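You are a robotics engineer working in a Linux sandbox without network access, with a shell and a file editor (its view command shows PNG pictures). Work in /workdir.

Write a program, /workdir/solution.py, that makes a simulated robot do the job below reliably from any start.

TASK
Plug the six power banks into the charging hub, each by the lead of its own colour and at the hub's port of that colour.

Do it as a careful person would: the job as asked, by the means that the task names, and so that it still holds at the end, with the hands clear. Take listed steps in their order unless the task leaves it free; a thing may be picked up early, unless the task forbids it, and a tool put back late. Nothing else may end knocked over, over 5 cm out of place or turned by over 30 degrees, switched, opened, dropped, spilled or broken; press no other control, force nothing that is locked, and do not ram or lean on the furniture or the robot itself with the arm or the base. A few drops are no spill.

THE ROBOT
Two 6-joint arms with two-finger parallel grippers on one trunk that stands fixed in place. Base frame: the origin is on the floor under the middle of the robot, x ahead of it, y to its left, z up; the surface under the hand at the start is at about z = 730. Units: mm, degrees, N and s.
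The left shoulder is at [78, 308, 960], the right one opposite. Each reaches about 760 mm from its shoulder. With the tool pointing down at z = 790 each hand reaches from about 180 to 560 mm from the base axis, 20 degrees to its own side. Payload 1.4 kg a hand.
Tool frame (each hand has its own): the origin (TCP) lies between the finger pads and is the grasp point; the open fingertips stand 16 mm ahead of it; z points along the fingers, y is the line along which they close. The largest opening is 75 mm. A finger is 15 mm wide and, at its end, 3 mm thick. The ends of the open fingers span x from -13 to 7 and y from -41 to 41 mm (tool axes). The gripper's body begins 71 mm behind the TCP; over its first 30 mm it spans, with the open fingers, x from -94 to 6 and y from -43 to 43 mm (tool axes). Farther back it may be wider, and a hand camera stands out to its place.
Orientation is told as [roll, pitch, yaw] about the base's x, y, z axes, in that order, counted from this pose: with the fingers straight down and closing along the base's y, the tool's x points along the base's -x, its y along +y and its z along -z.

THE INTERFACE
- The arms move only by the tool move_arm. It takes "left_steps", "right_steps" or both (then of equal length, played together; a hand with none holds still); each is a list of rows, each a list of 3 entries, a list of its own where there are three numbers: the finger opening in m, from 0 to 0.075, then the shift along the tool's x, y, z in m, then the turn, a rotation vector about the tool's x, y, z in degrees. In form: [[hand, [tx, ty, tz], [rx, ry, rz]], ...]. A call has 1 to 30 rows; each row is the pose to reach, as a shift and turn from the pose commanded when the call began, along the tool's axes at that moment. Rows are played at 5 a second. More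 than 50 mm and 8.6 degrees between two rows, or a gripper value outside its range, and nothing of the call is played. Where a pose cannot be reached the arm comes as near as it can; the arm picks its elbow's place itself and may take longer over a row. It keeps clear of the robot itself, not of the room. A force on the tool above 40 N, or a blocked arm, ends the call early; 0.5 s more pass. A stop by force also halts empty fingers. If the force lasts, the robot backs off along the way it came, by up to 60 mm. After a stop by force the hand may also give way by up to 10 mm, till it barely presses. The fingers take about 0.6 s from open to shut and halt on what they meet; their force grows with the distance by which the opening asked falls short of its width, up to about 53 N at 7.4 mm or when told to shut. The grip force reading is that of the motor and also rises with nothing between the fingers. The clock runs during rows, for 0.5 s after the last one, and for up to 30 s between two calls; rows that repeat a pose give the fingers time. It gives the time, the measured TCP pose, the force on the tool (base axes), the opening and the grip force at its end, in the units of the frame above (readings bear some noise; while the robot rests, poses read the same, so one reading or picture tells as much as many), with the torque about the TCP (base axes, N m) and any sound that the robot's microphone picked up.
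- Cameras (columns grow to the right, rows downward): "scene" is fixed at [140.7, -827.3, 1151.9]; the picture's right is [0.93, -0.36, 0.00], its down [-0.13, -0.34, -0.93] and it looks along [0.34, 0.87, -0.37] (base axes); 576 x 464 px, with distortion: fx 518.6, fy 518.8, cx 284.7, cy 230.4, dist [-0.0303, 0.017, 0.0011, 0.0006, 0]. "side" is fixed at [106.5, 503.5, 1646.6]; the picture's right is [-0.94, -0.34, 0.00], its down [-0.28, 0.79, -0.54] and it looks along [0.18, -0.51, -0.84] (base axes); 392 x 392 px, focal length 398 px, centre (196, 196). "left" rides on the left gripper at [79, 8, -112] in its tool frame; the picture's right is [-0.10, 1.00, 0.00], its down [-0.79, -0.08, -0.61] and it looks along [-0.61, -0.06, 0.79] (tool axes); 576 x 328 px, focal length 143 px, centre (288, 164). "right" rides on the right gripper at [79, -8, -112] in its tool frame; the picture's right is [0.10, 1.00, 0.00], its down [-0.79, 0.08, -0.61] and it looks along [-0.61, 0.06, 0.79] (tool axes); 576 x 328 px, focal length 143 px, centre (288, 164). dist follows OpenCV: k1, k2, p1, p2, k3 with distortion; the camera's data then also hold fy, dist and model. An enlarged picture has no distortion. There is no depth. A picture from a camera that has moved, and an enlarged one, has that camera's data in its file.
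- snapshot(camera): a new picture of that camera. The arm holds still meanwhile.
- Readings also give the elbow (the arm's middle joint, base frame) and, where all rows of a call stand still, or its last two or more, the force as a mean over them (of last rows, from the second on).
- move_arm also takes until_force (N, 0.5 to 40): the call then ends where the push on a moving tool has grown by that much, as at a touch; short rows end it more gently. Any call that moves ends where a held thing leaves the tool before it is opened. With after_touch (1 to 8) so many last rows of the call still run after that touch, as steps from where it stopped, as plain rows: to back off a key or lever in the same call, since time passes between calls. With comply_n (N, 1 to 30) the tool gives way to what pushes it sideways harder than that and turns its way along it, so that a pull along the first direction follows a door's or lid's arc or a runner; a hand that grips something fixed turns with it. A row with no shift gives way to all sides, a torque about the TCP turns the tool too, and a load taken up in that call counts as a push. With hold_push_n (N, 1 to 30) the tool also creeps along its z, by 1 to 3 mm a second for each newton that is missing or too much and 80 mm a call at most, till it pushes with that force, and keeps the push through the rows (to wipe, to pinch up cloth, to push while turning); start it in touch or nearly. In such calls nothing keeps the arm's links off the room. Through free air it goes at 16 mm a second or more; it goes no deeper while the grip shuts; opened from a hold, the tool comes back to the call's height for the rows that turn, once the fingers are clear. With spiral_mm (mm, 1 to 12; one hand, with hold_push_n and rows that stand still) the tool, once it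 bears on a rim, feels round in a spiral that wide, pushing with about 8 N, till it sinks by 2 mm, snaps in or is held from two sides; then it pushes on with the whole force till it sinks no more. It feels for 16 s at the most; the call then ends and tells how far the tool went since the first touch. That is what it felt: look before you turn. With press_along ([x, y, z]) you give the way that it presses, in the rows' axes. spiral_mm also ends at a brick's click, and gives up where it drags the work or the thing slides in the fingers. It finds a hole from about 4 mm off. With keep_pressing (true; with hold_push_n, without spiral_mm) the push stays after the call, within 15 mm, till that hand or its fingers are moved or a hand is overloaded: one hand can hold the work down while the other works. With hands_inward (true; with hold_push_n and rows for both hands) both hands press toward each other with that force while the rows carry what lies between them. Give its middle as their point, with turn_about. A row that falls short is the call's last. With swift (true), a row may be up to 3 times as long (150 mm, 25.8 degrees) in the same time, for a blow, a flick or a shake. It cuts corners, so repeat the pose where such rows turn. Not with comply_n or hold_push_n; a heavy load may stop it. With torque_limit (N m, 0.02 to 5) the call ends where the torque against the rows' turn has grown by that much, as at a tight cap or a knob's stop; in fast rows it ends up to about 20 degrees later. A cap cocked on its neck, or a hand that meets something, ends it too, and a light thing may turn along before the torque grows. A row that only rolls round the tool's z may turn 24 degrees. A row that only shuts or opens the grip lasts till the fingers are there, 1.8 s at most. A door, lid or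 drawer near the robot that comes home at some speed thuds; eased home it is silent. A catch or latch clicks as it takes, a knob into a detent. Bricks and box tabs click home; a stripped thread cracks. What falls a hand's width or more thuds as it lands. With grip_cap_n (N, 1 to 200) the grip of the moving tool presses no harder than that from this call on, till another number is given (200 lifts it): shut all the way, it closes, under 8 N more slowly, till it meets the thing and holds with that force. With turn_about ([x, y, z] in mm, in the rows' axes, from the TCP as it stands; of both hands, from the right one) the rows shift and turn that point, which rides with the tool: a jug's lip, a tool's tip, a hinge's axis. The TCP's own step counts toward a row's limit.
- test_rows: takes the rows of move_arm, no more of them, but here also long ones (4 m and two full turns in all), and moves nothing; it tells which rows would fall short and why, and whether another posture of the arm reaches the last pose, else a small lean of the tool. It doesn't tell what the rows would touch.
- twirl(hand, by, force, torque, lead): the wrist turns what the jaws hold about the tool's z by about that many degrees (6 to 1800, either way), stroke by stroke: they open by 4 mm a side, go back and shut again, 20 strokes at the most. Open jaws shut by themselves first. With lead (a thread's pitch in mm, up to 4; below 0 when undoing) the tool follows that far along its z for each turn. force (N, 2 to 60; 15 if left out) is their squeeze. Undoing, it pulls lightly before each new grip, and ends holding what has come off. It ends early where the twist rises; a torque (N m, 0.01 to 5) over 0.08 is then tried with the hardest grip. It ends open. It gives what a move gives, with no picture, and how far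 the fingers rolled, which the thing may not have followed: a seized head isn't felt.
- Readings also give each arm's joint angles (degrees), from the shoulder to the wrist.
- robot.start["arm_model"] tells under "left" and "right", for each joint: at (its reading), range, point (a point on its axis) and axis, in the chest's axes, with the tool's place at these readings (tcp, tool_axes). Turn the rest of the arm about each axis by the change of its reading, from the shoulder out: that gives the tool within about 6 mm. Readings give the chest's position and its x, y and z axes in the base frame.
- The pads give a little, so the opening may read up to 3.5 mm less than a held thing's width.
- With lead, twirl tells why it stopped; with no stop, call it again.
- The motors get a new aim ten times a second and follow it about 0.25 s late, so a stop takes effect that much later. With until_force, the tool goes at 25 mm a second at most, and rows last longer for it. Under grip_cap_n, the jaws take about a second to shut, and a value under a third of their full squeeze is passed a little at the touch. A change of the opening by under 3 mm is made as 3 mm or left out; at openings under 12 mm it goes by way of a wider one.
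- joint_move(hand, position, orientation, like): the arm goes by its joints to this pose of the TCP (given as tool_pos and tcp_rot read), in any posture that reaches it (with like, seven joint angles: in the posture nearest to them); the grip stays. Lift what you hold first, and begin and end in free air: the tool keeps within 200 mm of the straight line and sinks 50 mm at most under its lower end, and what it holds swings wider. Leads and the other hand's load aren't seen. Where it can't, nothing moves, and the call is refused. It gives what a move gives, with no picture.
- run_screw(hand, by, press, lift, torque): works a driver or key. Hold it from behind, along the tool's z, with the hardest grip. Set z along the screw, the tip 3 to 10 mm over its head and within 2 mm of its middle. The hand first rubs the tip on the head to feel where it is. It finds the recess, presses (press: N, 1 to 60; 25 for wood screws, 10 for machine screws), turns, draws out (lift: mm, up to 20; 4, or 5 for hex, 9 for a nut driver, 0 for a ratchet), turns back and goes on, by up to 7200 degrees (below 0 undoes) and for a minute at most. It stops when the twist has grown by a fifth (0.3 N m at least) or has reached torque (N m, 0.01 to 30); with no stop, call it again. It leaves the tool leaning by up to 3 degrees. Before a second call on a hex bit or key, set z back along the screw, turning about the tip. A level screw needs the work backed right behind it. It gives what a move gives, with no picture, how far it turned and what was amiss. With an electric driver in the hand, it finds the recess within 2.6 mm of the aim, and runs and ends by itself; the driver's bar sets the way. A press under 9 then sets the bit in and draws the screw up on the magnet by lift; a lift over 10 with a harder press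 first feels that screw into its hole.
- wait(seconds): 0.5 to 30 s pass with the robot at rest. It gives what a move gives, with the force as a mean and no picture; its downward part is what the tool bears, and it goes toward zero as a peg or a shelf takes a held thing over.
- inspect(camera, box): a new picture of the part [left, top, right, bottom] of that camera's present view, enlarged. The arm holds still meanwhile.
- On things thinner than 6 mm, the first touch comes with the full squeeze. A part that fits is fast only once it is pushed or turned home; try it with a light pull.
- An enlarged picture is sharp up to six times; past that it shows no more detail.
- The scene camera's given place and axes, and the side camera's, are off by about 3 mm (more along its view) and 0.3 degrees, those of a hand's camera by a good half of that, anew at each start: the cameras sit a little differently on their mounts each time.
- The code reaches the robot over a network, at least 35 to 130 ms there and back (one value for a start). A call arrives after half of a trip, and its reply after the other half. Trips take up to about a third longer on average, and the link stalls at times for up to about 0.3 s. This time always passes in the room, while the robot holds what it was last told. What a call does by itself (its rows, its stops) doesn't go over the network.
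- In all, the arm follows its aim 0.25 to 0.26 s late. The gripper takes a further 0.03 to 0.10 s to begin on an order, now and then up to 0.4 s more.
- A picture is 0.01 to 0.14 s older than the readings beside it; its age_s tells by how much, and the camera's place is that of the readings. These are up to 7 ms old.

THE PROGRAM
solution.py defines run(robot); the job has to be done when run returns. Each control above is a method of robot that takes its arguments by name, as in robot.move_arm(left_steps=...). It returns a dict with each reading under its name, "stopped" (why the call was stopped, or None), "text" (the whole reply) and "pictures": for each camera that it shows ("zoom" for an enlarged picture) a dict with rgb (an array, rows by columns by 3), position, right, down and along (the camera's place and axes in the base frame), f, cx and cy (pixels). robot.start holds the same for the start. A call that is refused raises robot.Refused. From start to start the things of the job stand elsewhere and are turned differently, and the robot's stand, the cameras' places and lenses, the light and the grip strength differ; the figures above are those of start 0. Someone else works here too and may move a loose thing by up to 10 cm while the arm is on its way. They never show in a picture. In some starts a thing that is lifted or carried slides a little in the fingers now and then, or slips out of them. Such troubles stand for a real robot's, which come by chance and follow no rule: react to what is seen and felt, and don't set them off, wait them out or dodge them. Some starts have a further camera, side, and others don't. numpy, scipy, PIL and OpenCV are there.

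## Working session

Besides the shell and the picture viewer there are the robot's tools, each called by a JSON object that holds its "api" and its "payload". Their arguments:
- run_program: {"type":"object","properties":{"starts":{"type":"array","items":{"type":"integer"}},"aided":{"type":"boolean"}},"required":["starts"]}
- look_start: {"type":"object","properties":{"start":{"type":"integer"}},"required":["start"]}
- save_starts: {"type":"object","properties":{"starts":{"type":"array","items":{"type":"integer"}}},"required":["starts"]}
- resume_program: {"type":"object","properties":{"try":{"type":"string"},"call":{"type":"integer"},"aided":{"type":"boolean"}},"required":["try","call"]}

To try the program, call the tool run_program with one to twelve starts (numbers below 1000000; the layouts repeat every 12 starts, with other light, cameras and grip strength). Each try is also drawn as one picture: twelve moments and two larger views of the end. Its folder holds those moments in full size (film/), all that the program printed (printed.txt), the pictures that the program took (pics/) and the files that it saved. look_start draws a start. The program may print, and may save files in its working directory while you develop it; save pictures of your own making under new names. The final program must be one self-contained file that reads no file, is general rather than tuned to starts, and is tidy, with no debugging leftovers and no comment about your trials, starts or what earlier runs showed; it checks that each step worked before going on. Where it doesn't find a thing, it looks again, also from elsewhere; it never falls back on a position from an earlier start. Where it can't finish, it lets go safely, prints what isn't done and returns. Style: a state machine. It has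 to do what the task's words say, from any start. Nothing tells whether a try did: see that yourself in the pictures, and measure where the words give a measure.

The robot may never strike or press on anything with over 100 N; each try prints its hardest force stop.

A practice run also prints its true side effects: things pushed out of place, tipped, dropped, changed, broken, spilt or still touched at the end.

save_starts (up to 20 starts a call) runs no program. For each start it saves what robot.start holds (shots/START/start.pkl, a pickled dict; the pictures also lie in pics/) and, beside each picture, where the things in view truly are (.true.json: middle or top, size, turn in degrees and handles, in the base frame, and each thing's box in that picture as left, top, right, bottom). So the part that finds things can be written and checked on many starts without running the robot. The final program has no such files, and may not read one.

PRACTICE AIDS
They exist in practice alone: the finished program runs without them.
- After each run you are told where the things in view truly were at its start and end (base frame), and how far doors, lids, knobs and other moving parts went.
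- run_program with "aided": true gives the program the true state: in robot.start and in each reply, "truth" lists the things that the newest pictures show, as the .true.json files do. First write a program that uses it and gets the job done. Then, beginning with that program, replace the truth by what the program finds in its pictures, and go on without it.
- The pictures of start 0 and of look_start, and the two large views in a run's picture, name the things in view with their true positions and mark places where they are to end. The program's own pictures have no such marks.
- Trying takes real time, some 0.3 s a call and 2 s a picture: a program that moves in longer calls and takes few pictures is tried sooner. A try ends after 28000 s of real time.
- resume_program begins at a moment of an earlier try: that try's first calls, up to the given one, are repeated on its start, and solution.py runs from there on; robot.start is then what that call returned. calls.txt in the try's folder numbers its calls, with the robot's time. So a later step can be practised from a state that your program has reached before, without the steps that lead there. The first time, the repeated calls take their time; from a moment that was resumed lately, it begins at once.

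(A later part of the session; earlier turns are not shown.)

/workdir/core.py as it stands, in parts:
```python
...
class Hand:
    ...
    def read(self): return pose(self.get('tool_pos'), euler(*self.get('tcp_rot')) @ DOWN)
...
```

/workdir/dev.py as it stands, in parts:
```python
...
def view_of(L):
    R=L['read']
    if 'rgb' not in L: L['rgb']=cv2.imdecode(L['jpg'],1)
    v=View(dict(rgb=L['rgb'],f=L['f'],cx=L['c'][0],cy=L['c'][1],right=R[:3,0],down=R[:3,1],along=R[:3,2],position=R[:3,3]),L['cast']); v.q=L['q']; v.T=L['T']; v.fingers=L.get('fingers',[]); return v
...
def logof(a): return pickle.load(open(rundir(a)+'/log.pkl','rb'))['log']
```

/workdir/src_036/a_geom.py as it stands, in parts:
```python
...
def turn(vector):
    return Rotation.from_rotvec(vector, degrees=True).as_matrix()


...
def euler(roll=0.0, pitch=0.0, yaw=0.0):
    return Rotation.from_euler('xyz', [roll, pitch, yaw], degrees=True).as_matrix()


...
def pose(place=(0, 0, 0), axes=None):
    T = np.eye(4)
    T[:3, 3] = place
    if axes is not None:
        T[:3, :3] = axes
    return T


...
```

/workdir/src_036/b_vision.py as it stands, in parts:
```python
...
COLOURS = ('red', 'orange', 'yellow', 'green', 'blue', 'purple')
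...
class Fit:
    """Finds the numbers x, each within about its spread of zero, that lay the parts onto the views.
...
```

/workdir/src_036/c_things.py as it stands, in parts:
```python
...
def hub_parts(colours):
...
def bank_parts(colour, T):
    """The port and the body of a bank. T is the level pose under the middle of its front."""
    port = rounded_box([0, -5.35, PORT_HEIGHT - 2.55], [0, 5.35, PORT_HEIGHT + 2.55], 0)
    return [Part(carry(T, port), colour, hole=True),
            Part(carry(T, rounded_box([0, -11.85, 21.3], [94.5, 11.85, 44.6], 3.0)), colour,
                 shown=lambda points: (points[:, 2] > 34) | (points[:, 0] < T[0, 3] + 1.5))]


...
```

View /workdir/v/m.png

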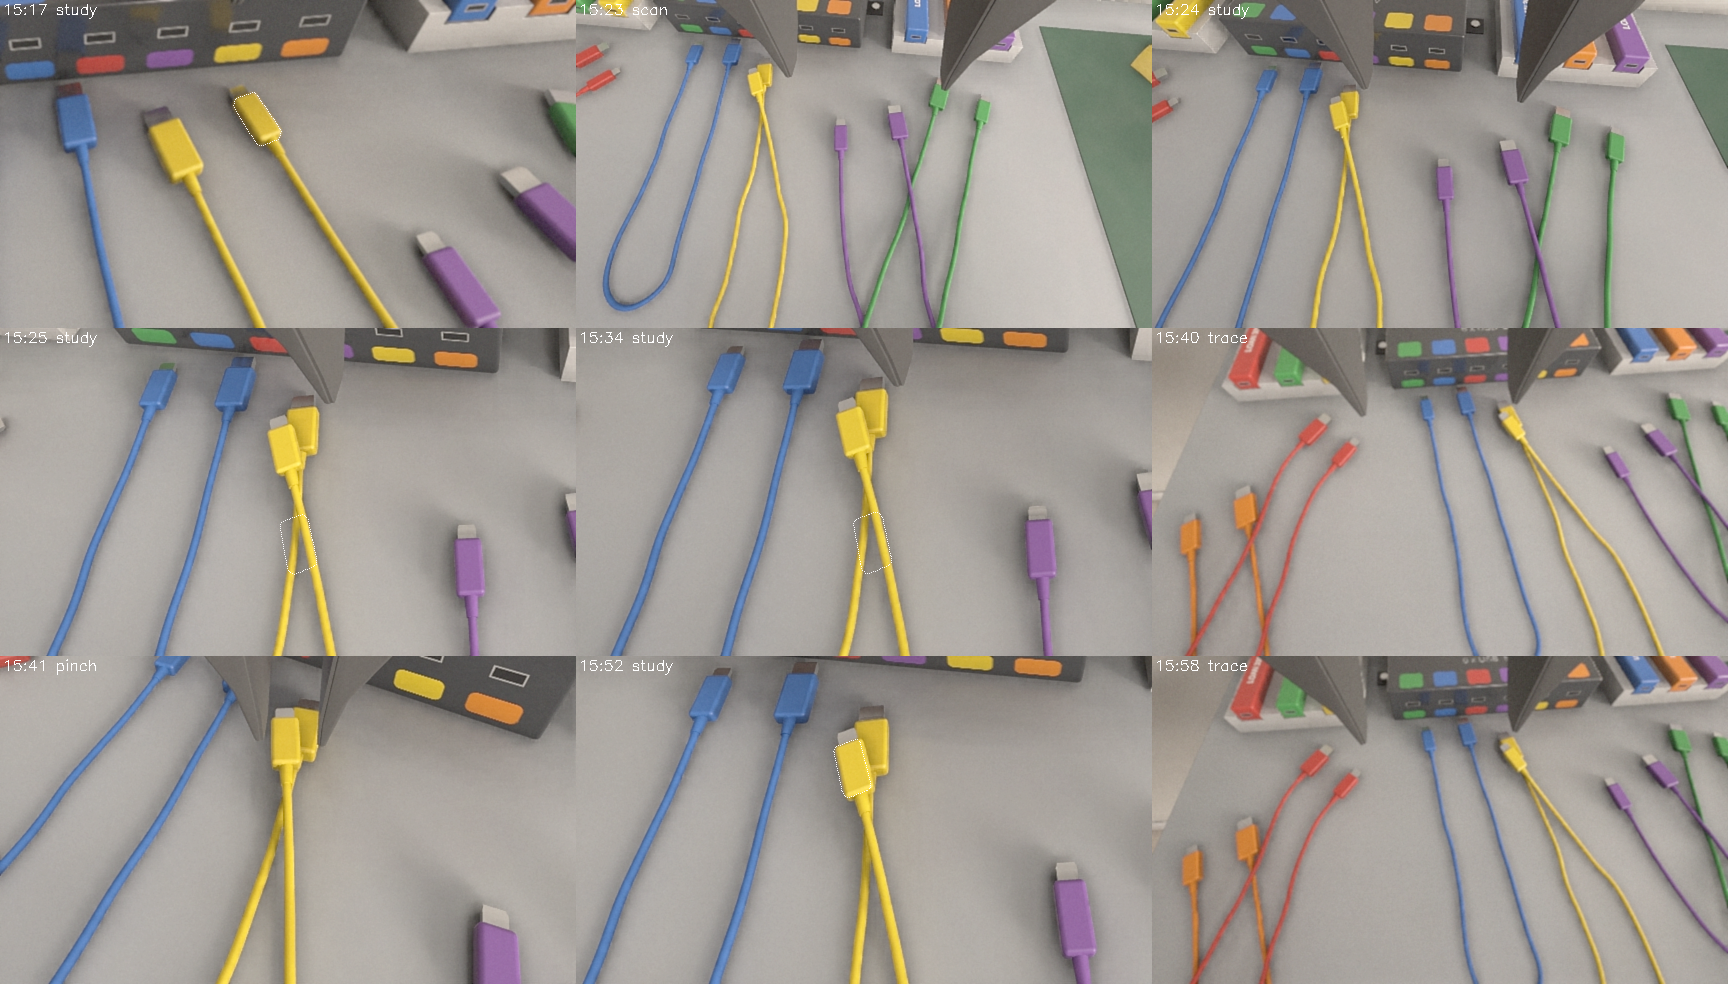

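```bash
cd /workdir && sed -n '/> study yellow small plug @36/,/> trace purple/p' runs/036_start15/out.txt | cut -c1-260; cat src/b_vision.py
```

```text
> study yellow small plug @36 40s
  study [-32.7 -54.5 4.0] [-0.3 0.4 14.3] 1.35 #17
  grasp right firm tilt 30 play 14 sweep 0 cost -0.0 first -0.0 snag 17 shove 0 drop [-68.0 -14.0] 27
  lying 0.76 [-1.6 -0.3 2.8] 6.8 [0.3 -9.9 14.3] corner [4.2 -3.4 50.3] #21
  err [0.2 0.1 -1.5]
  lying 0.91 [-1.4 0.2 -1.5] 5.2 [0.2 1.3 15.2] corner [1.3 -0.2 -0.4] #22
  gap 11.2 [2.5 -0.0 0.0]
> scan  @60 68s
choose y yL(-49,-12,14):2.9 yS(-105,-27,-152):-0.0
> study yellow small plug @62 70s
  lost #25
TROUBLE it is not where it was seen
> scan  @67 74s
choose ypbrgo gL(-53,-203,-14):0.0p58 gS(-65,-246,-17):-0.0p62 bL(-27,33,6):0.8 bS(-32,74,7):0.5 rL(-46,197,-38):0.0 rS(-73,162,-39):-0.0 pL(-90,-161,14):0.0g39 pS(-107,-107,10):-0.0 yL(-49,-13,14):2.8 yS(-110,-30,-152):0.0 oL(-117,243,22):2.8r24 oS(-133,285,2
> study yellow small plug @83 92s
  lost #34
> trace yellow small plug @86 95s
  hoist right [-210.8 -77.4] [-86.8 -24.0] [-290.0 -180.0] cost 5.9 hook 0 [-182.5 -41.4] hang 174 yaw 111>45 spot 21 #40
TROUBLE its cable is not where it was seen
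> scan  @105 117s
choose ypbrgo gL(-54,-204,-16):0.0p57 gS(-65,-246,-18):-0.0p62 bL(-27,31,7):1.5 bS(-32,74,6):0.7 rL(-46,197,-38):0.1 rS(-74,162,-39):1.6 pL(-90,-161,14):0.0g39 pS(-107,-107,6):-0.0g36 yL(-49,-13,12):2.8 yS(-):20.0 oL(-117,243,22):2.8r25 oS(-138,285,22):-0.0r33
> scan  @121 135s
choose y yL(-49,-12,13):3.1 yS(-59,-6,28):5.3
> study yellow small plug @125 139s
  lost #52
> trace yellow small plug @128 141s
  hoist right [-100.9 -32.3] [-86.3 -25.9] [-330.0 40.0] cost 7.0 hook 0 [-200.7 -60.1] hang 162 yaw -63>-29 spot 26 #58
TROUBLE its cable is not where it was seen
> scan  @147 164s
choose pybrgo gL(-54,-203,-16):0.0p58 gS(-65,-246,-17):-0.0p62 bL(-27,31,8):1.6 bS(-32,74,7):0.9 rL(-46,197,-38):0.1 rS(-73,162,-39):0.8 pL(-89,-161,14):0.0g39 pS(-107,-108,6):-0.0g36 yL(-49,-12,14):2.8 yS(-115,-30,-156):0.2 oL(-117,243,22):2.8r25 oS(-138,285,
> trace purple large plug @163 181s


# ---------------------------------------------------------------- pictures

COLOURS = ('red', 'orange', 'yellow', 'green', 'blue', 'purple')
HUES = np.array([2.0, 23.0, 46.0, 124.0, 221.0, 275.0])
HUE_SPANS = np.array([11.0, 11.0, 12.0, 35.0, 25.0, 25.0])
GAMMA = 1.8
BARE, UNSEEN = -1, -2  # the kinds of pixels that show no colour


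def colour_cast(rgb):
    """The gain of each channel, judged by the grey parts of a picture."""
    image = rgb.astype(np.float32)
    high, low = image.max(2), image.min(2)
    grey = image[(high > 60) & (high < 235) & (high - low < 0.3 * high)]
    return np.median(grey / grey.mean(1, keepdims=True), 0)


class View:
    """A picture with its colours sorted. T is the camera's pose in the station's frame."""

    def __init__(self, picture, cast):
        self.rgb = picture['rgb']
        self.f, self.centre = picture['f'], np.array([picture['cx'], picture['cy']])
        axes = np.stack([picture['right'], picture['down'], picture['along']], 1)
        self.read = self.T = pose(picture['position'], Rotation.from_matrix(axes).as_matrix())
        balanced = (self.rgb / cast).astype(np.float32)
        smooth = cv2.GaussianBlur(balanced, (0, 0), 0.6)
        self.hue, saturation, value = cv2.split(cv2.cvtColor(smooth / 255, cv2.COLOR_RGB2HSV))
        self.purity = saturation * value / (value + 0.06)
        off = abs(wrap(self.hue[..., None] - HUES.astype(np.float32)))
        vivid = (self.purity > 0.28) & (saturation * value > 0.06) & (off.min(2) < 25)
        self.kind = np.where(vivid, off.argmin(2), BARE).astype(np.int8)
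        self.light = cv2.GaussianBlur((balanced / 160) ** GAMMA * (160 / GAMMA), (0, 0), 0.6)
        self.tinted = {None: np.dstack([self.light, smooth.min(2)])}

    def layers(self, colour):
        """The light of each pixel, and how purely it shows that colour; for None, how white it is."""
        if colour not in self.tinted:
            share = np.clip((HUE_SPANS[colour] - abs(wrap(self.hue - HUES[colour]))) / 6 + 0.5, 0, 1)
            self.tinted[colour] = np.dstack([self.light, self.purity * share]).astype(np.float32)
        return self.tinted[colour]

    def foreign(self, colour):
        """Which pixels show another colour than that, or lie right beside such."""
        return cv2.dilate(((self.kind >= 0) & (self.kind != colour)).astype(np.uint8), np.ones((5, 5)))

    def masked(self, solids):
        """The kind of each pixel, without what shows of the fingers and of these solids."""
        kind = self.kind.copy()
        for solid in solids + [carry(self.T, finger) for finger in self.fingers]:
            if carry(inv(self.T), solid)[:, 2].min() > 5:
                corners = np.clip(self.project(solid), -2e4, 2e4).astype(np.int32)
                cv2.fillConvexPoly(kind, cv2.convexHull(corners), UNSEEN)
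        return kind

    def project(self, points, T=None):
        seen = carry(inv(self.T if T is None else T), points)
        return seen[..., :2] / np.maximum(seen[..., 2:], 1.0) * self.f + self.centre

    def on_level(self, pixels, z):
        """Where the rays of these pixels meet the level z."""
        flat = (np.asarray(pixels, float) - self.centre) / self.f
        rays = flat @ self.T[:3, :2].T + self.T[:3, 2]
        return self.T[:3, 3] + rays * (z - self.T[2, 3]) / np.minimum(rays[..., 2:], -1e-3)

    def patches(self):
        """The colour and the middle of each whole, four-cornered patch."""
        found = []
        for colour in range(len(COLOURS)):
            count, index, stats, _ = cv2.connectedComponentsWithStats((self.kind == colour).astype(np.uint8))
            for i, (x, y, w, h, area) in enumerate(stats[1:count], 1):
                if area < 25 or min(x, y) < 3 or x + w > index.shape[1] - 3 or y + h > index.shape[0] - 3:
                    continue
                m = cv2.moments((index[y:y + h, x:x + w] == i).astype(np.uint8))
                fill = area ** 2 / (12 * np.sqrt(max(m['mu20'] * m['mu02'] - m['mu11'] ** 2, 1e-6)))
                if 0.97 < fill < 1.08:
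                    found.append((colour, np.array([x + m['m10'] / area, y + m['m01'] / area])))
        return found


def rounded_box(low, high, radius):
    """Points whose hull is a box, or a flat plate, with rounded edges."""
    low, high = np.array(low, float), np.array(high, float)
    radii = np.minimum(radius, (high - low) / 2)
    arc = np.radians(np.linspace(0, 90, 5))
    ball = np.array([[np.cos(u) * np.cos(v), np.sin(u) * np.cos(v), np.sin(v)] for u in arc for v in arc])
    if radius and not radii.all():
        ball = np.zeros((5, 3))
        ball[:, radii > 0] = np.stack([np.cos(arc), np.sin(arc)], 1)
    signs = np.array(np.meshgrid(*[[-1, 1]] * 3)).reshape(3, -1, 1).transpose(1, 2, 0)
    points = (low + high) / 2 + signs * ((high - low) / 2 - radii + ball * radii)
    return np.unique(points.reshape(-1, 3).round(3), axis=0)


class Part:
    """A convex solid of one colour, a hole in that colour, or (with no colour) a thin bright rim.

    A buried part may have cables on it, so its edges against other colours don't count.
    """

    def __init__(self, solid, colour, hole=False, shown=None, faint=0.25, buried=False):
        self.solid, self.colour, self.sign = solid, colour, -1 if hole else 1
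        self.shown, self.faint, self.buried = shown, faint, buried

    def outline(self, view, T, spacing=1.5):
        """Points on the silhouette: in the part's frame, in the picture, their normals, pixels per mm."""
        seen = carry(inv(view.T) @ T, self.solid)
        if seen[:, 2].min() < 25:
            return None
        pixels = seen[:, :2] / seen[:, 2:] * view.f + view.centre
        size = np.array(view.kind.shape[::-1])
        if (pixels.max(0) < 0).any() or (pixels.min(0) > size).any():
            return None
        ring = cv2.convexHull(pixels.astype(np.float32), returnPoints=False)[:, 0]
        ring = np.r_[ring, ring[0]]
        run = np.r_[0, np.cumsum(norm(np.diff(pixels[ring], axis=0), axis=1))]
        step = max(spacing * view.f / seen[:, 2].mean(), 2.0)
        marks = np.arange(step / 2, run[-1], step)
        i = np.searchsorted(run, marks) - 1
        a, b, t = ring[i], ring[i + 1], (marks - run[i]) / (run[i + 1] - run[i])
        t = t / seen[b, 2] / (t / seen[b, 2] + (1 - t) / seen[a, 2])
        points = self.solid[a] + t[:, None] * (self.solid[b] - self.solid[a])
        side = pixels[b] - pixels[a]
        normals = side[:, ::-1] * [1, -1] / norm(side, axis=1, keepdims=True)
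        scale = view.f / (seen[a, 2] + t * (seen[b, 2] - seen[a, 2]))
        pixels = view.project(carry(T, points))
        keep = (pixels > 5).all(1) & (pixels < size - 6).all(1)
        if self.shown:
            keep &= self.shown(points)
        return (points[keep], pixels[keep], normals[keep], scale[keep]) if keep.any() else None


class Edges:
    """The outline of a part as it is found in a view, within reach mm of where it is expected."""

    def __init__(self, view, part, outline, reach):
        points, pixels, normals, scale = outline
        span = int(max(2, np.ceil(reach * scale.mean())))
        flank = int(np.clip(round(0.5 * scale.mean()), 2, 3))
        steps = np.arange(-span - flank - 1, span + flank + 2)
        across = pixels[:, None] + steps[:, None] * normals[:, None] * part.sign
        along = normals[:, None, ::-1] * [-1, 1]
        layers = sum(cv2.remap(view.layers(part.colour), (across + k * along).astype(np.float32), None,
                               cv2.INTER_LINEAR, borderMode=cv2.BORDER_REPLICATE) for k in (-1, 0, 1)) / 3
        profile, mid = layers[..., 3], np.arange(flank + 1, len(steps) - flank - 1)
        if part.colour is None:
            far = max(2, round(1.1 * scale.mean()))
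            ground = np.maximum(*[profile[:, np.clip(mid + k, 0, len(steps) - 1)] for k in (-far, far)])
            peak = cv2.GaussianBlur(profile, (0, 1), max(0.6, 0.25 * scale.mean()))
            good = peak[:, mid] - ground > 5 + 0.08 * ground
            strength = 1.0
        else:
            peak = norm(np.gradient(layers[..., :3], axis=1), axis=2)
            inner, outer = profile[:, mid - flank], profile[:, mid + flank]
            good = (inner > part.faint) & (inner - outer > 0.6 * part.faint) & (outer < 0.6 * inner)
            strength = peak[:, mid] * (inner - outer)
        hidden = np.zeros(good.shape, bool)
        if part.buried:
            hidden = cv2.remap(view.foreign(part.colour), across.astype(np.float32), None, cv2.INTER_NEAREST)[:, mid + 1] > 0
        good &= ~hidden & (peak[:, mid] >= peak[:, mid - 1]) & (peak[:, mid] > peak[:, mid + 1])
        best = mid[np.where(good, strength / (1 + (2 * steps[mid] / span) ** 2), -1).argmax(1)]
        a, b, c = (peak[np.arange(len(best)), best + k] for k in (-1, 0, 1))
        shift = (steps[best] + np.clip(0.5 * (a - c) / np.minimum(a - 2 * b + c, -1e-3), -0.6, 0.6)) * part.sign
        found = good.any(1)
        self.view, self.part, self.sought = view, part, len(found) - 0.7 * (hidden[:, span] & ~found).sum()
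        self.points, self.normals, self.scale = points[found], normals[found], scale[found]
        self.pixels = (pixels + shift[:, None] * normals)[found]

    def misfit(self, T):
        return ((self.view.project(carry(T, self.points)) - self.pixels) * self.normals).sum(1)


class Fit:
    """Finds the numbers x, each within about its spread of zero, that lay the parts onto the views.

    place(x, view) gives the pose of the parts for that view.
    """

    def __init__(self, views, parts, place, spread, reaches):
        spread = np.asarray(spread, float)
        self.x, self.matched, self.share, self.edges = np.zeros(len(spread)), 0, 0.0, []
        for reach in reaches:
            self.edges = [Edges(view, part, outline, reach) for view in views for part in parts
                          if (outline := part.outline(view, place(self.x, view)))]
            if not sum(len(edges.points) for edges in self.edges):
                self.matched, self.share = 0, 0.0
                return

            def misfit(x):
                poses = {view: place(x, view) for view in views}
                return np.concatenate([edges.misfit(poses[edges.view]) for edges in self.edges])

            scale = np.concatenate([edges.scale for edges in self.edges])
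            start = misfit(self.x)
            J = np.stack([(misfit(self.x + 0.02 * d) - start) / 0.02 for d in np.diag(spread)], 1)
            step = np.zeros(len(spread))
            for softness in (0.6, 0.4, 0.25, 0.25):
                weight = 1.5 / (1 + ((start + J @ step) / np.maximum(softness * reach * scale, 0.4)) ** 2) ** 2
                step = -np.linalg.solve((J.T * weight) @ J + np.eye(len(spread)),
                                        (J.T * weight) @ start + self.x / spread)
            self.x = self.x + step * spread
            self.matched = int((abs(start + J @ step) < np.maximum(0.3 * scale, 0.7)).sum())
            self.share = self.matched / sum(edges.sought for edges in self.edges)
```

```bash
cd /workdir && cat dev.py; python - <<'E'
from dev import *
L=logof('037_start20')
cols=[3,4,0,5,2,1]
for i in (214,216,233,235):
    l=L[i]; v=view_of(l); print(i,l['tag'],l.get('reg'),l['offsets'].round(2))
    for reaches in ((5,3,1.5,.7),(3,1.5,.7),(9,5,3,1.5,.7),(14,9,5,3,1.5,.7)):
        f=Fit([v],hub_parts(cols),lambda x,_: pose(x[:3],turn(x[3:])),[4,4,4,.5,.5,.5],reaches); print('  ',reaches,f.matched,f.x.round(1))
import collections
for r in '036_start15 036_start23 036_start12 036_start14 036_start18 036_start16 037_start13 037_start17 037_start19 037_start20 037_start21 037_start22'.split():
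    c=collections.Counter((l['tag'],l.get('reg')) for l in logof(r) if 'reg' in l and l['tag'] in('offer','align','push','regrip','review'))
    print(r,{k[0]:'%d/%d'%(n,n+c[k[0],True]) for k,n in c.items() if not k[1]})
E
grep -a -B3 -A3 "pinch 0\." runs/03[67]*/out.txt | cut -c1-220
```

```text
import pickle,glob,time,json,sys
dbg=print
from PIL import Image
for f in sorted(glob.glob('/workdir/src/[a-y]_*.py')): exec(compile(open(f).read(),f,'exec'))
np.set_printoptions(suppress=True,linewidth=170,precision=2)
def draw(view, T, parts, edges=(), scale=2, flip=True):
    im = cv2.resize(view.rgb, None, fx=scale, fy=scale, interpolation=cv2.INTER_CUBIC)
    P = lambda u: tuple(int(round(v)) for v in (u + 0.5) * scale - 0.5)
    for p in parts:
        got = p.outline(view, T, 0.5)
        if got:
            for u in got[1]: cv2.circle(im, P(u), 0, (255, 255, 255), -1)
    for e in edges:
        if e.view is view:
            for u, r in zip(e.pixels, e.misfit(T)): cv2.circle(im, P(u), 2 if scale>1.5 else 1, (0, 255, 255) if abs(r) < 0.8 else (255, 0, 255), -1)
    return im[::-1, ::-1] if flip else im
def sheet(ims,cols,name='/workdir/v/m.png'):
    h=max(i.shape[0] for i in ims); w=max(i.shape[1] for i in ims); rows=(len(ims)+cols-1)//cols
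    W=np.zeros((rows*h,cols*w,3),np.uint8)
    for k,i in enumerate(ims): W[k//cols*h:k//cols*h+i.shape[0],k%cols*w:k%cols*w+i.shape[1]]=i
    Image.fromarray(W).save(name)
def lastrun(n=1): return sorted(glob.glob('/workdir/runs/*'))[-n]
def view_of(L):
    R=L['read']
    if 'rgb' not in L: L['rgb']=cv2.imdecode(L['jpg'],1)
    v=View(dict(rgb=L['rgb'],f=L['f'],cx=L['c'][0],cy=L['c'][1],right=R[:3,0],down=R[:3,1],along=R[:3,2],position=R[:3,3]),L['cast']); v.q=L['q']; v.T=L['T']; v.fingers=L.get('fingers',[]); return v
class Fake:
    def __init__(s,n): s.start=pickle.load(open(f'/workdir/shots/{n%12}/start.pkl','rb'))

PAL=np.array([[255,0,0],[255,130,0],[255,255,0],[0,200,0],[0,80,255],[200,0,255],[30,30,30],[150,150,150]],np.uint8)
def rundir(a): return sorted(glob.glob('/workdir/runs/%s*'%a))[0]
def logof(a): return pickle.load(open(rundir(a)+'/log.pkl','rb'))['log']
214 offer False [ 3.7   0.61 -2.38 -2.78  1.37  1.22]
   (5, 3, 1.5, 0.7) 33 [ 1.5 -1.8  1.9  0.3 -0.   0. ]
   (3, 1.5, 0.7) 33 [ 1.6 -1.8  1.8  0.3 -0.   0. ]
   (9, 5, 3, 1.5, 0.7) 260 [ 1.6 -2.   7.4 -0.1  0.2  0.2]
   (14, 9, 5, 3, 1.5, 0.7) 260 [ 1.6 -2.   7.4 -0.1  0.2  0.2]
216 offer False [ 3.7   0.61 -2.38 -2.78  1.37  1.22]
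   (5, 3, 1.5, 0.7) 16 [ 0.5  0.7  3.3 -0.1  0.   0. ]
   (3, 1.5, 0.7) 5 [-0.3  1.3 -1.9  0.  -0.  -0. ]
   (9, 5, 3, 1.5, 0.7) 126 [ 2.5  0.8  8.8 -0.2  0.   0.2]
   (14, 9, 5, 3, 1.5, 0.7) 127 [ 2.5  0.8  8.9 -0.2  0.   0.2]
233 offer True [ 3.66  1.49 -2.71 -2.81  1.34  1.31]
   (5, 3, 1.5, 0.7) 265 [-0.4 -0.1  0.1  0.   0.4  0. ]
   (3, 1.5, 0.7) 264 [-0.4 -0.1  0.1  0.1  0.4  0. ]
   (9, 5, 3, 1.5, 0.7) 265 [-0.4 -0.1  0.1  0.   0.4  0. ]
   (14, 9, 5, 3, 1.5, 0.7) 265 [-0.4 -0.1  0.1  0.   0.4  0. ]
235 offer True [ 3.4   1.11 -2.18 -2.97  0.61  0.93]
   (5, 3, 1.5, 0.7) 141 [ 0.4  0.1 -0.2 -0.1  0.1  0.1]
   (3, 1.5, 0.7) 141 [ 0.4  0.1 -0.2 -0.1  0.1  0.1]
   (9, 5, 3, 1.5, 0.7) 141 [ 0.4  0.1 -0.2 -0.1  0.1  0.1]
   (14, 9, 5, 3, 1.5, 0.7) 141 [ 0.4  0.1 -0.2 -0.1  0.1  0.1]
036_start15 {}
036_start23 {'offer': '2/50'}
036_start12 {'offer': '2/39', 'align': '3/27', 'push': '1/13'}
036_start14 {}
036_start18 {'offer': '1/39', 'align': '1/24', 'push': '1/13'}
036_start16 {}
037_start13 {}
037_start17 {'offer': '1/39'}
037_start19 {'offer': '2/45'}
037_start20 {'offer': '2/41'}
037_start21 {'offer': '2/39'}
037_start22 {'offer': '1/39', 'align': '1/25'}
runs/036_start23/out.txt-choose byporg gL(-73,-224,19):0.5 gS(-58,-265,19):0.3 bL(-75,54,16):0.5y45 bS(-76,101,10):-0.0 rL(-66,186,-28):0.3o28 rS(-79,143,-23):-0.0o48 pL(-57,-155,26):0.7 pS(-75,-115,26):-0.0 yL(-113,-38,
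runs/036_start23/out.txt-> trace blue small plug @36 41s
runs/036_start23/out.txt-  hoist right [-76.9 101.6] [-294.1 23.4] [-310.0 20.0] cost 0.9 hook 0 [-88.0 42.0] hang 222 yaw 22>0 spot 112 #17
runs/036_start23/out.txt:  pinch 0.3 [-1.7 -2.5 0.0] [1.3 -2.6 2.9]
runs/036_start23/out.txt-TROUBLE the fingers shut to 0 mm on its cable
runs/036_start23/out.txt-> scan  @50 65s
runs/036_start23/out.txt-choose pboryg gL(-73,-224,19):0.0 gS(-58,-265,21):-0.0 bL(-70,55,12):0.8y42 bS(-85,99,4):-0.0 rL(-66,187,-28):0.0o29 rS(-79,143,-24):-0.0o50 pL(-57,-155,26):0.0 pS(-75,-115,26):-0.0 yL(-113,-30,-
--
runs/037_start19/out.txt-  awkward 6.7
runs/037_start19/out.txt-> trace blue large plug @404 544s
runs/037_start19/out.txt-  tug left [-173.0 72.2] [-233.0 -2.6] [-35.0 -60.6] cost -2.7 hook 0 [-212.9 15.4]  #159
runs/037_start19/out.txt:  pinch 0.6 [-0.0 0.9 0.0] [-0.2 -9.2 2.0]
runs/037_start19/out.txt-  pulled 0.6
runs/037_start19/out.txt-> scan  @418 576s
runs/037_start19/out.txt-choose b bL(-204,22,52):0.0 bS(-190,87,50):-0.0
--
runs/037_start21/out.txt-choose bgo gL(-150,-142,25):8.4p3 gS(-156,-256,17):-0.0 bL(-52,46,-4):2.8r7y20 bS(-69,94,-11):2.8r8y14 oL(-160,205,-13):0.3 oS(-156,244,-13):0.3
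runs/037_start21/out.txt-> trace blue large plug @381 511s
runs/037_start21/out.txt-  hoist right [-52.7 46.9] [-279.1 58.3] [-330.0 60.0] cost 2.0 hook 0 [-188.6 -112.5] hang 222 yaw 18>-45 spot 108 #147
runs/037_start21/out.txt:  pinch 0.0 [-0.4 3.3 0.0] [2.5 -3.7 2.7]
runs/037_start21/out.txt-TROUBLE the fingers shut to 0 mm on its cable
runs/037_start21/out.txt-> scan  @396 537s
runs/037_start21/out.txt-choose bgo gL(-150,-142,25):8.3p3 gS(-156,-255,15):-0.0 bL(-73,48,0):12.9r1y15 bS(-78,96,-1):3.3r5y14 oL(-160,205,-14):0.3 oS(-156,244,-12):0.3
```

```bash
cd /workdir && cat ed.py && cat > e34.py <<'E'
# bank place in review views
from dev import *
import multiprocessing as mp
dbg=lambda *a:0
RUNS='036_start15 036_start23 036_start12 036_start14 036_start18 036_start16 037_start13 037_start17 037_start19 037_start20 037_start21 037_start22'.split()
PORTS={0:265,3:220,2:175,4:-175,1:-220,5:-265}
def place(view,colour):
    found=[]
    for out in range(0,51,5):
        start=pose([-out,PORTS[colour],0])
        def slid(x,_=None): return start@pose(x[:3],euler(yaw=x[3]))@inv(start)
        fit=Fit([view],bank_parts(colour,start),slid,[3,1.5,.7,1],(3,1.5,.7,.7))
        found.append((fit.matched-out/3,slid(fit.x)@start))
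    return max(found,key=lambda e:e[0])
def job(r):
    res={}
    for i,l in enumerate(logof(r)):
        if l['tag']=='review' and l['f']>400:
            v=view_of(l)
            for c,y in PORTS.items():
                if abs(l['T'][1,3]-y)<110:
                    m,T=place(v,c); res.setdefault(COLOURS[c][0],[]).append('%.0f/%d'%(T[0,3],m))
    return r+' '+' | '.join(k+' '+' '.join(v) for k,v in res.items())
for s in mp.Pool(4).map(job,RUNS): print(s)
E
python e34.py; python - <<'E'
import glob,re,numpy as np
first=[];later=[]
for f in glob.glob('/workdir/runs/03[0-7]*/out.txt'):
    n=0
    for l in open(f):
        if l.startswith('> offer'): n=0
        if l.startswith('  go'): n=-99
        if l.startswith('  tip') and n>=0:
            v=list(map(float,re.findall(r'-?[\d.]+',l)[:3])); (later if n else first).append(v); n+=1
for a in (first,later):
    a=np.array(a); m=abs(a[:,1:]).max(1); print(len(a),np.sort(m)[-14:], np.sort(a[:,0])[:5],np.sort(a[:,0])[-5:])
E
grep -a "  F 2[5-9]\|  F 30" -B3 runs/03[0-7]*/out.txt | cut -c1-150 | head -40
```

```text
def sub(f,a,b,n=1):
    s=open(f).read(); assert s.count(a)>=1,(f,a); assert n!=1 or s.count(a)==1,(f,a,s.count(a)); open(f,'w').write(s.replace(a,b))
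def between(f,a,b,new):
    s=open(f).read(); i=s.index(a); j=s.index(b,i) if b else len(s); open(f,'w').write(s[:i]+new+s[j:])
A,B,C,D,E,F,G,H=['/workdir/src/'+n+'.py' for n in 'a_geom b_vision c_things d_arm e_survey f_plugs g_grasp h_job'.split()]
036_start15 r 0/50 0/48 -0/37 | g 2/44 -1/7 -3/37 1/18 0/0 | y 1/23 -1/77 -0/66 -0/25 0/0 0/0 | b -0/30 1/49 0/46 2/7 | o -0/49 1/70 0/89 -0/16 -1/46 | p 0/30 1/17 0/20 0/43 -0/54
036_start23 r -1/45 -1/45 1/35 | g 1/42 0/12 1/22 -1/5 0/0 -1/1 0/0 | y 0/24 0/41 -1/75 1/65 1/21 1/32 1/24 0/0 | b 0/66 -1/43 -0/16 | o 1/26 -0/86 -0/41 | p 1/1 2/23 0/46
036_start12 o 1/11 0/45 1/50 1/43 | p 1/40 1/72 1/15 | b 2/17 -1/39 -0/17 -0/36 | r 2/54 1/50 | g -1/29 -1/6
036_start14 r -10/65 0/45 0/12 0/0 0/0 0/0 0/0 0/0 | g 2/51 0/12 0/65 1/38 1/66 0/45 2/60 0/53 | y 1/21 -1/56 -2/105 -1/112 -1/115 -1/97 -2/117 | b -2/24 0/0 -0/4 -0/29 -0/40 -0/91 | o -0/47 -1/11 0/12 | p 1/21 1/45 1/29
036_start18 r -10/68 0/45 2/39 | g 2/45 1/17 0/7 | y 1/16 -0/89 0/39 0/31 | b -1/16 0/4 0/1 | o -2/50 1/53 -0/50 | p -2/77 3/101 2/85
036_start16 o -0/24 0/44 -1/50 1/17 -1/11 | p 1/28 1/83 1/22 | b -1/19 -0/45 -1/65 -1/58 0/0 0/0 | r 1/31 -0/21 -10/47 | g -0/47 -0/51 1/43 | y 1/55 1/54 1/15
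037_start13 o -0/11 -1/42 -1/79 1/38 1/17 1/31 1/15 0/0 0/0 -0/14 -1/42 -1/79 1/37 1/17 0/0 0/0 | p 0/40 -0/52 -0/6 0/0 0/0 0/0 2/0 -0/42 -0/44 -0/11 2/0 0/0 | b -1/20 -1/40 0/74 0/68 1/70 1/70 0/0 0/0 -1/17 -1/40 0/72 -0/68 0/0 0/0 | r 1/40 1/35 1/39 1/30 1/36 1/43 1/34 1/36 1/32 1/36 | g -5/19 -0/39 -0/45 -1/38 -0/41 0/13 -1/45 -1/44 -1/36 -1/39 | y -30/85 -29/65 -29/64 -30/85 -29/66 -30/91 -30/67 -29/64 -30/83 -30/68
037_start17 o -0/11 -0/44 -0/94 1/64 1/59 0/46 -0/54 1/64 0/0 0/0 | p 0/40 -5/51 1/30 0/0 0/0 0/0 2/1 0/0 | b -0/22 -0/48 -1/74 -0/70 -1/74 -1/74 -1/76 0/0 0/0 | r 1/36 1/17 -0/47 | g 0/6 -1/47 0/42 | y -1/92 0/46 -0/16
037_start19 r -0/54 -0/49 -0/44 | g 1/43 -4/28 1/10 -0/21 | y 1/22 -1/34 0/99 1/28 1/17 | b -1/51 -0/9 -1/16 | o -3/116 -0/43 -0/10 1/44 | p -3/17 -0/53 -0/47 -0/95
037_start20 o -0/19 -0/42 1/53 0/27 -1/1 -1/6 0/0 | p 0/34 -1/79 -1/18 | b 1/30 -1/41 0/52 0/63 0/42 0/19 0/0 0/0 | r -9/15 0/45 -0/30 -1/18 -1/81 | g -9/65 -2/89 -1/57 -1/64 -0/46 | y -8/71 1/71 0/73 0/71 0/12
037_start21 o -0/14 -0/45 -1/57 -0/67 -1/48 -1/57 -1/66 -1/66 0/0 | p 0/43 -0/67 0/53 0/0 0/0 0/0 0/0 0/0 | b -1/26 -1/58 -1/65 -1/80 -2/87 -1/62 -2/84 -1/7 | y 2/15 0/84 -0/43 -0/13 | r -1/41 1/26 -0/50 | g 1/11 1/40 2/46
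037_start22 r 1/49 1/47 1/41 | g 1/42 1/19 -0/8 -1/12 | y 1/19 -10/81 -1/13 1/5 0/0 -0/4 0/6 | b -1/46 -1/12 | o 0/62 -1/47 | p 0/62 -3/45
328 [ 3.1  3.2  3.2  3.4  3.6  3.9  4.   4.2  5.2  5.2  5.6 11.1 13.5 15. ] [-6.8 -5.8 -3.6 -3.5 -3.4] [ 6.5  6.6  7.3  7.4 12. ]
428 [ 4.4  4.5  5.6  5.7  6.1  6.3 10.9 11.  11.4 13.7 14.4 14.4 17.4 17.5] [-1.8 -1.5 -1.4 -1.4 -1.3] [2.9 3.  3.1 3.2 3.3]
runs/031_start11/out.txt-  F 21
runs/031_start11/out.txt-   ! 821.2 stopped in row 10 (left hand): the arm was blocked; the commanded pose is now the measured one None
runs/031_start11/out.txt-  tip [-15.8 1.8 -5.6] #266 
runs/031_start11/out.txt:  F 25
--
runs/031_start11/out.txt-  F 21
runs/031_start11/out.txt-   ! 1507.4 stopped in row 11 (left hand): the arm was blocked; the commanded pose is now the measured one None
runs/031_start11/out.txt-  tip [-17.0 2.0 -6.4] #468 
runs/031_start11/out.txt:  F 25
--
runs/031_start11/out.txt-  F 21
runs/031_start11/out.txt-   ! 1632.8 stopped in row 10 (left hand): the arm was blocked; the commanded pose is now the measured one None
runs/031_start11/out.txt-  tip [-10.9 -0.1 -4.4] #504 
runs/031_start11/out.txt:  F 25
--
runs/036_start23/out.txt-  F 21
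runs/036_start23/out.txt-   ! 545.6 stopped in row 10 (right hand): the arm was blocked; the commanded pose is now the measured one None
runs/036_start23/out.txt-  tip [-6.5 1.0 1.4] #152 
runs/036_start23/out.txt:  F 25
```

```bash
cd /workdir && grep -a "  F 2[5-9]" -B9 runs/031_start11/out.txt | cut -c1-150 | grep -a "tip\|go\|F 2\|held"; python - <<'E'
import glob,re,numpy as np
for f in sorted(glob.glob('/workdir/runs/0[23]*/out.txt')):
    L=open(f).read().split('\n'); out=[]
    for i,l in enumerate(L):
        if l.startswith('  F ') and 'snap' not in L[i-2]: out.append(l[4:]+'>'+' '.join(re.findall(r'-?[\d.]+',L[i-1])[:1]))
    if out: print(f[14:26],' '.join(out))
E
```

```text
  held 0.60 [1.2 -0.6 -0.5] [-1.0 -0.1 -2.8] gap 11.1 seat [-5.9 -1.7 3.3 -2.8 3.4 -6.5] #260
  tip [-0.5 -2.6 -0.5] #262 
  tip [0.2 -0.2 -1.5] #263 
  tip [1.3 0.9 -0.2] #264 
  go [1.0 0.9 -0.1]
  tip [1.7 -0.5 -0.8] #265 
  F 21
  tip [-15.8 1.8 -5.6] #266 
  F 25
  held 0.57 [0.1 -0.1 0.1] [0.1 0.6 0.1] gap 11.3 seat [-6.5 -1.5 3.6 -2.4 4.4 -4.0] #463
  tip [-1.2 -1.0 -2.7] #465 
  held 0.57 [-0.0 0.1 -0.1] [0.1 -0.5 0.1] gap 11.3 seat [-5.1 -1.6 2.8 -2.2 3.9 -3.9] #463
  tip [1.2 0.4 0.6] #466 
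  go [0.9 0.4 -0.2]
  tip [1.5 -0.1 0.3] #467 
  F 21
  tip [-17.0 2.0 -6.4] #468 
  F 25
  held 0.57 [1.2 0.2 -0.5] [-0.2 -0.2 -0.0] gap 11.1 seat [-5.7 -1.5 3.1 -2.8 4.1 -5.8] #499
  tip [-0.3 0.5 -4.0] #501 
  tip [1.4 -0.7 -0.1] #502 
  go [1.1 -0.8 -0.9]
  tip [1.8 -1.4 -0.3] #503 
  F 21
  tip [-10.9 -0.1 -4.4] #504 
  F 25
020_start0/o 22>0.1 22>0.5
020_start1/o 22>0.5 22>0.5 22>0.6 22>0.4 22>0.4 22>0.5 22>0.3 22>0.3 22>0.5 22>0.6 22>0.4 22>0.4 22>0.4 22>0.0
020_start2/o 22>0.4 22>0.5 22>0.3 22>0.1 22>0.4 22>0.5 22>0.2
020_start3/o 22>0.3 22>-0.0 22>0.3 22>0.3 22>0.3 22>0.3 22>0.1 22>0.2 22>0.3 22>0.4 22>0.5 22>0.5 22>0.3 22>0.5
021_start0/o 18>3.7
021_start1/o 18>4.2
021_start3/o 18>3.7
023_start0/o 21>0.6 25>0.8 21>0.9
023_start2/o 21>0.4 25>-17.9 21>0.2 25>-20.4
023_start3/o 21>0.4 25>-15.6
025_start3/o 21>0.4 21>0.6
025_start4/o 21>0.5 21>4.9 25>4.6 29>-14.4
025_start5/o 21>0.7
026_start0/o 21>0.4 21>0.5 21>4.7 25>5.2 29>-10.2
026_start3/o 21>0.8
026_start6/o 21>13.3 25>12.5 29>22.6 22>5.4 21>3.9
030_start1/o 21>0.8 21>0.7
030_start2/o 22>0.2 21>0.3
030_start3/o 21>1.1 21>1.1
030_start8/o 21>0.2 21>0.4 21>0.8 21>0.8
031_start11/ 21>0.6 21>1.1 21>1.1 21>1.1 21>1.0 21>1.7 25>-15.8 21>0.7 21>1.1 21>0.9 21>0.9 21>1.2 21>0.6 21>0.6 21>1.2 21>0.6 21>1.3 21>0.8 21>1.5 25>-17.0 21>1.2 21>0.6 21>1.8 25>-10.9 21>0.7
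033_start1/o 21>0.5 21>0.7 21>8.6
036_start12/ 21>1.0
036_start14/ 21>0.5 21>0.7
036_start15/ 22>0.9
036_start16/ 21>0.6
036_start18/ 21>0.7
036_start23/ 21>0.8 21>0.7 21>2.9 25>-6.5 21>0.6
037_start13/ 22>0.6 22>7.7
037_start17/ 21>0.5
037_start19/ 21>0.2 21>0.6 21>0.5
037_start20/ 22>0.2
037_start21/ 21>0.8
037_start22/ 21>0.7
```

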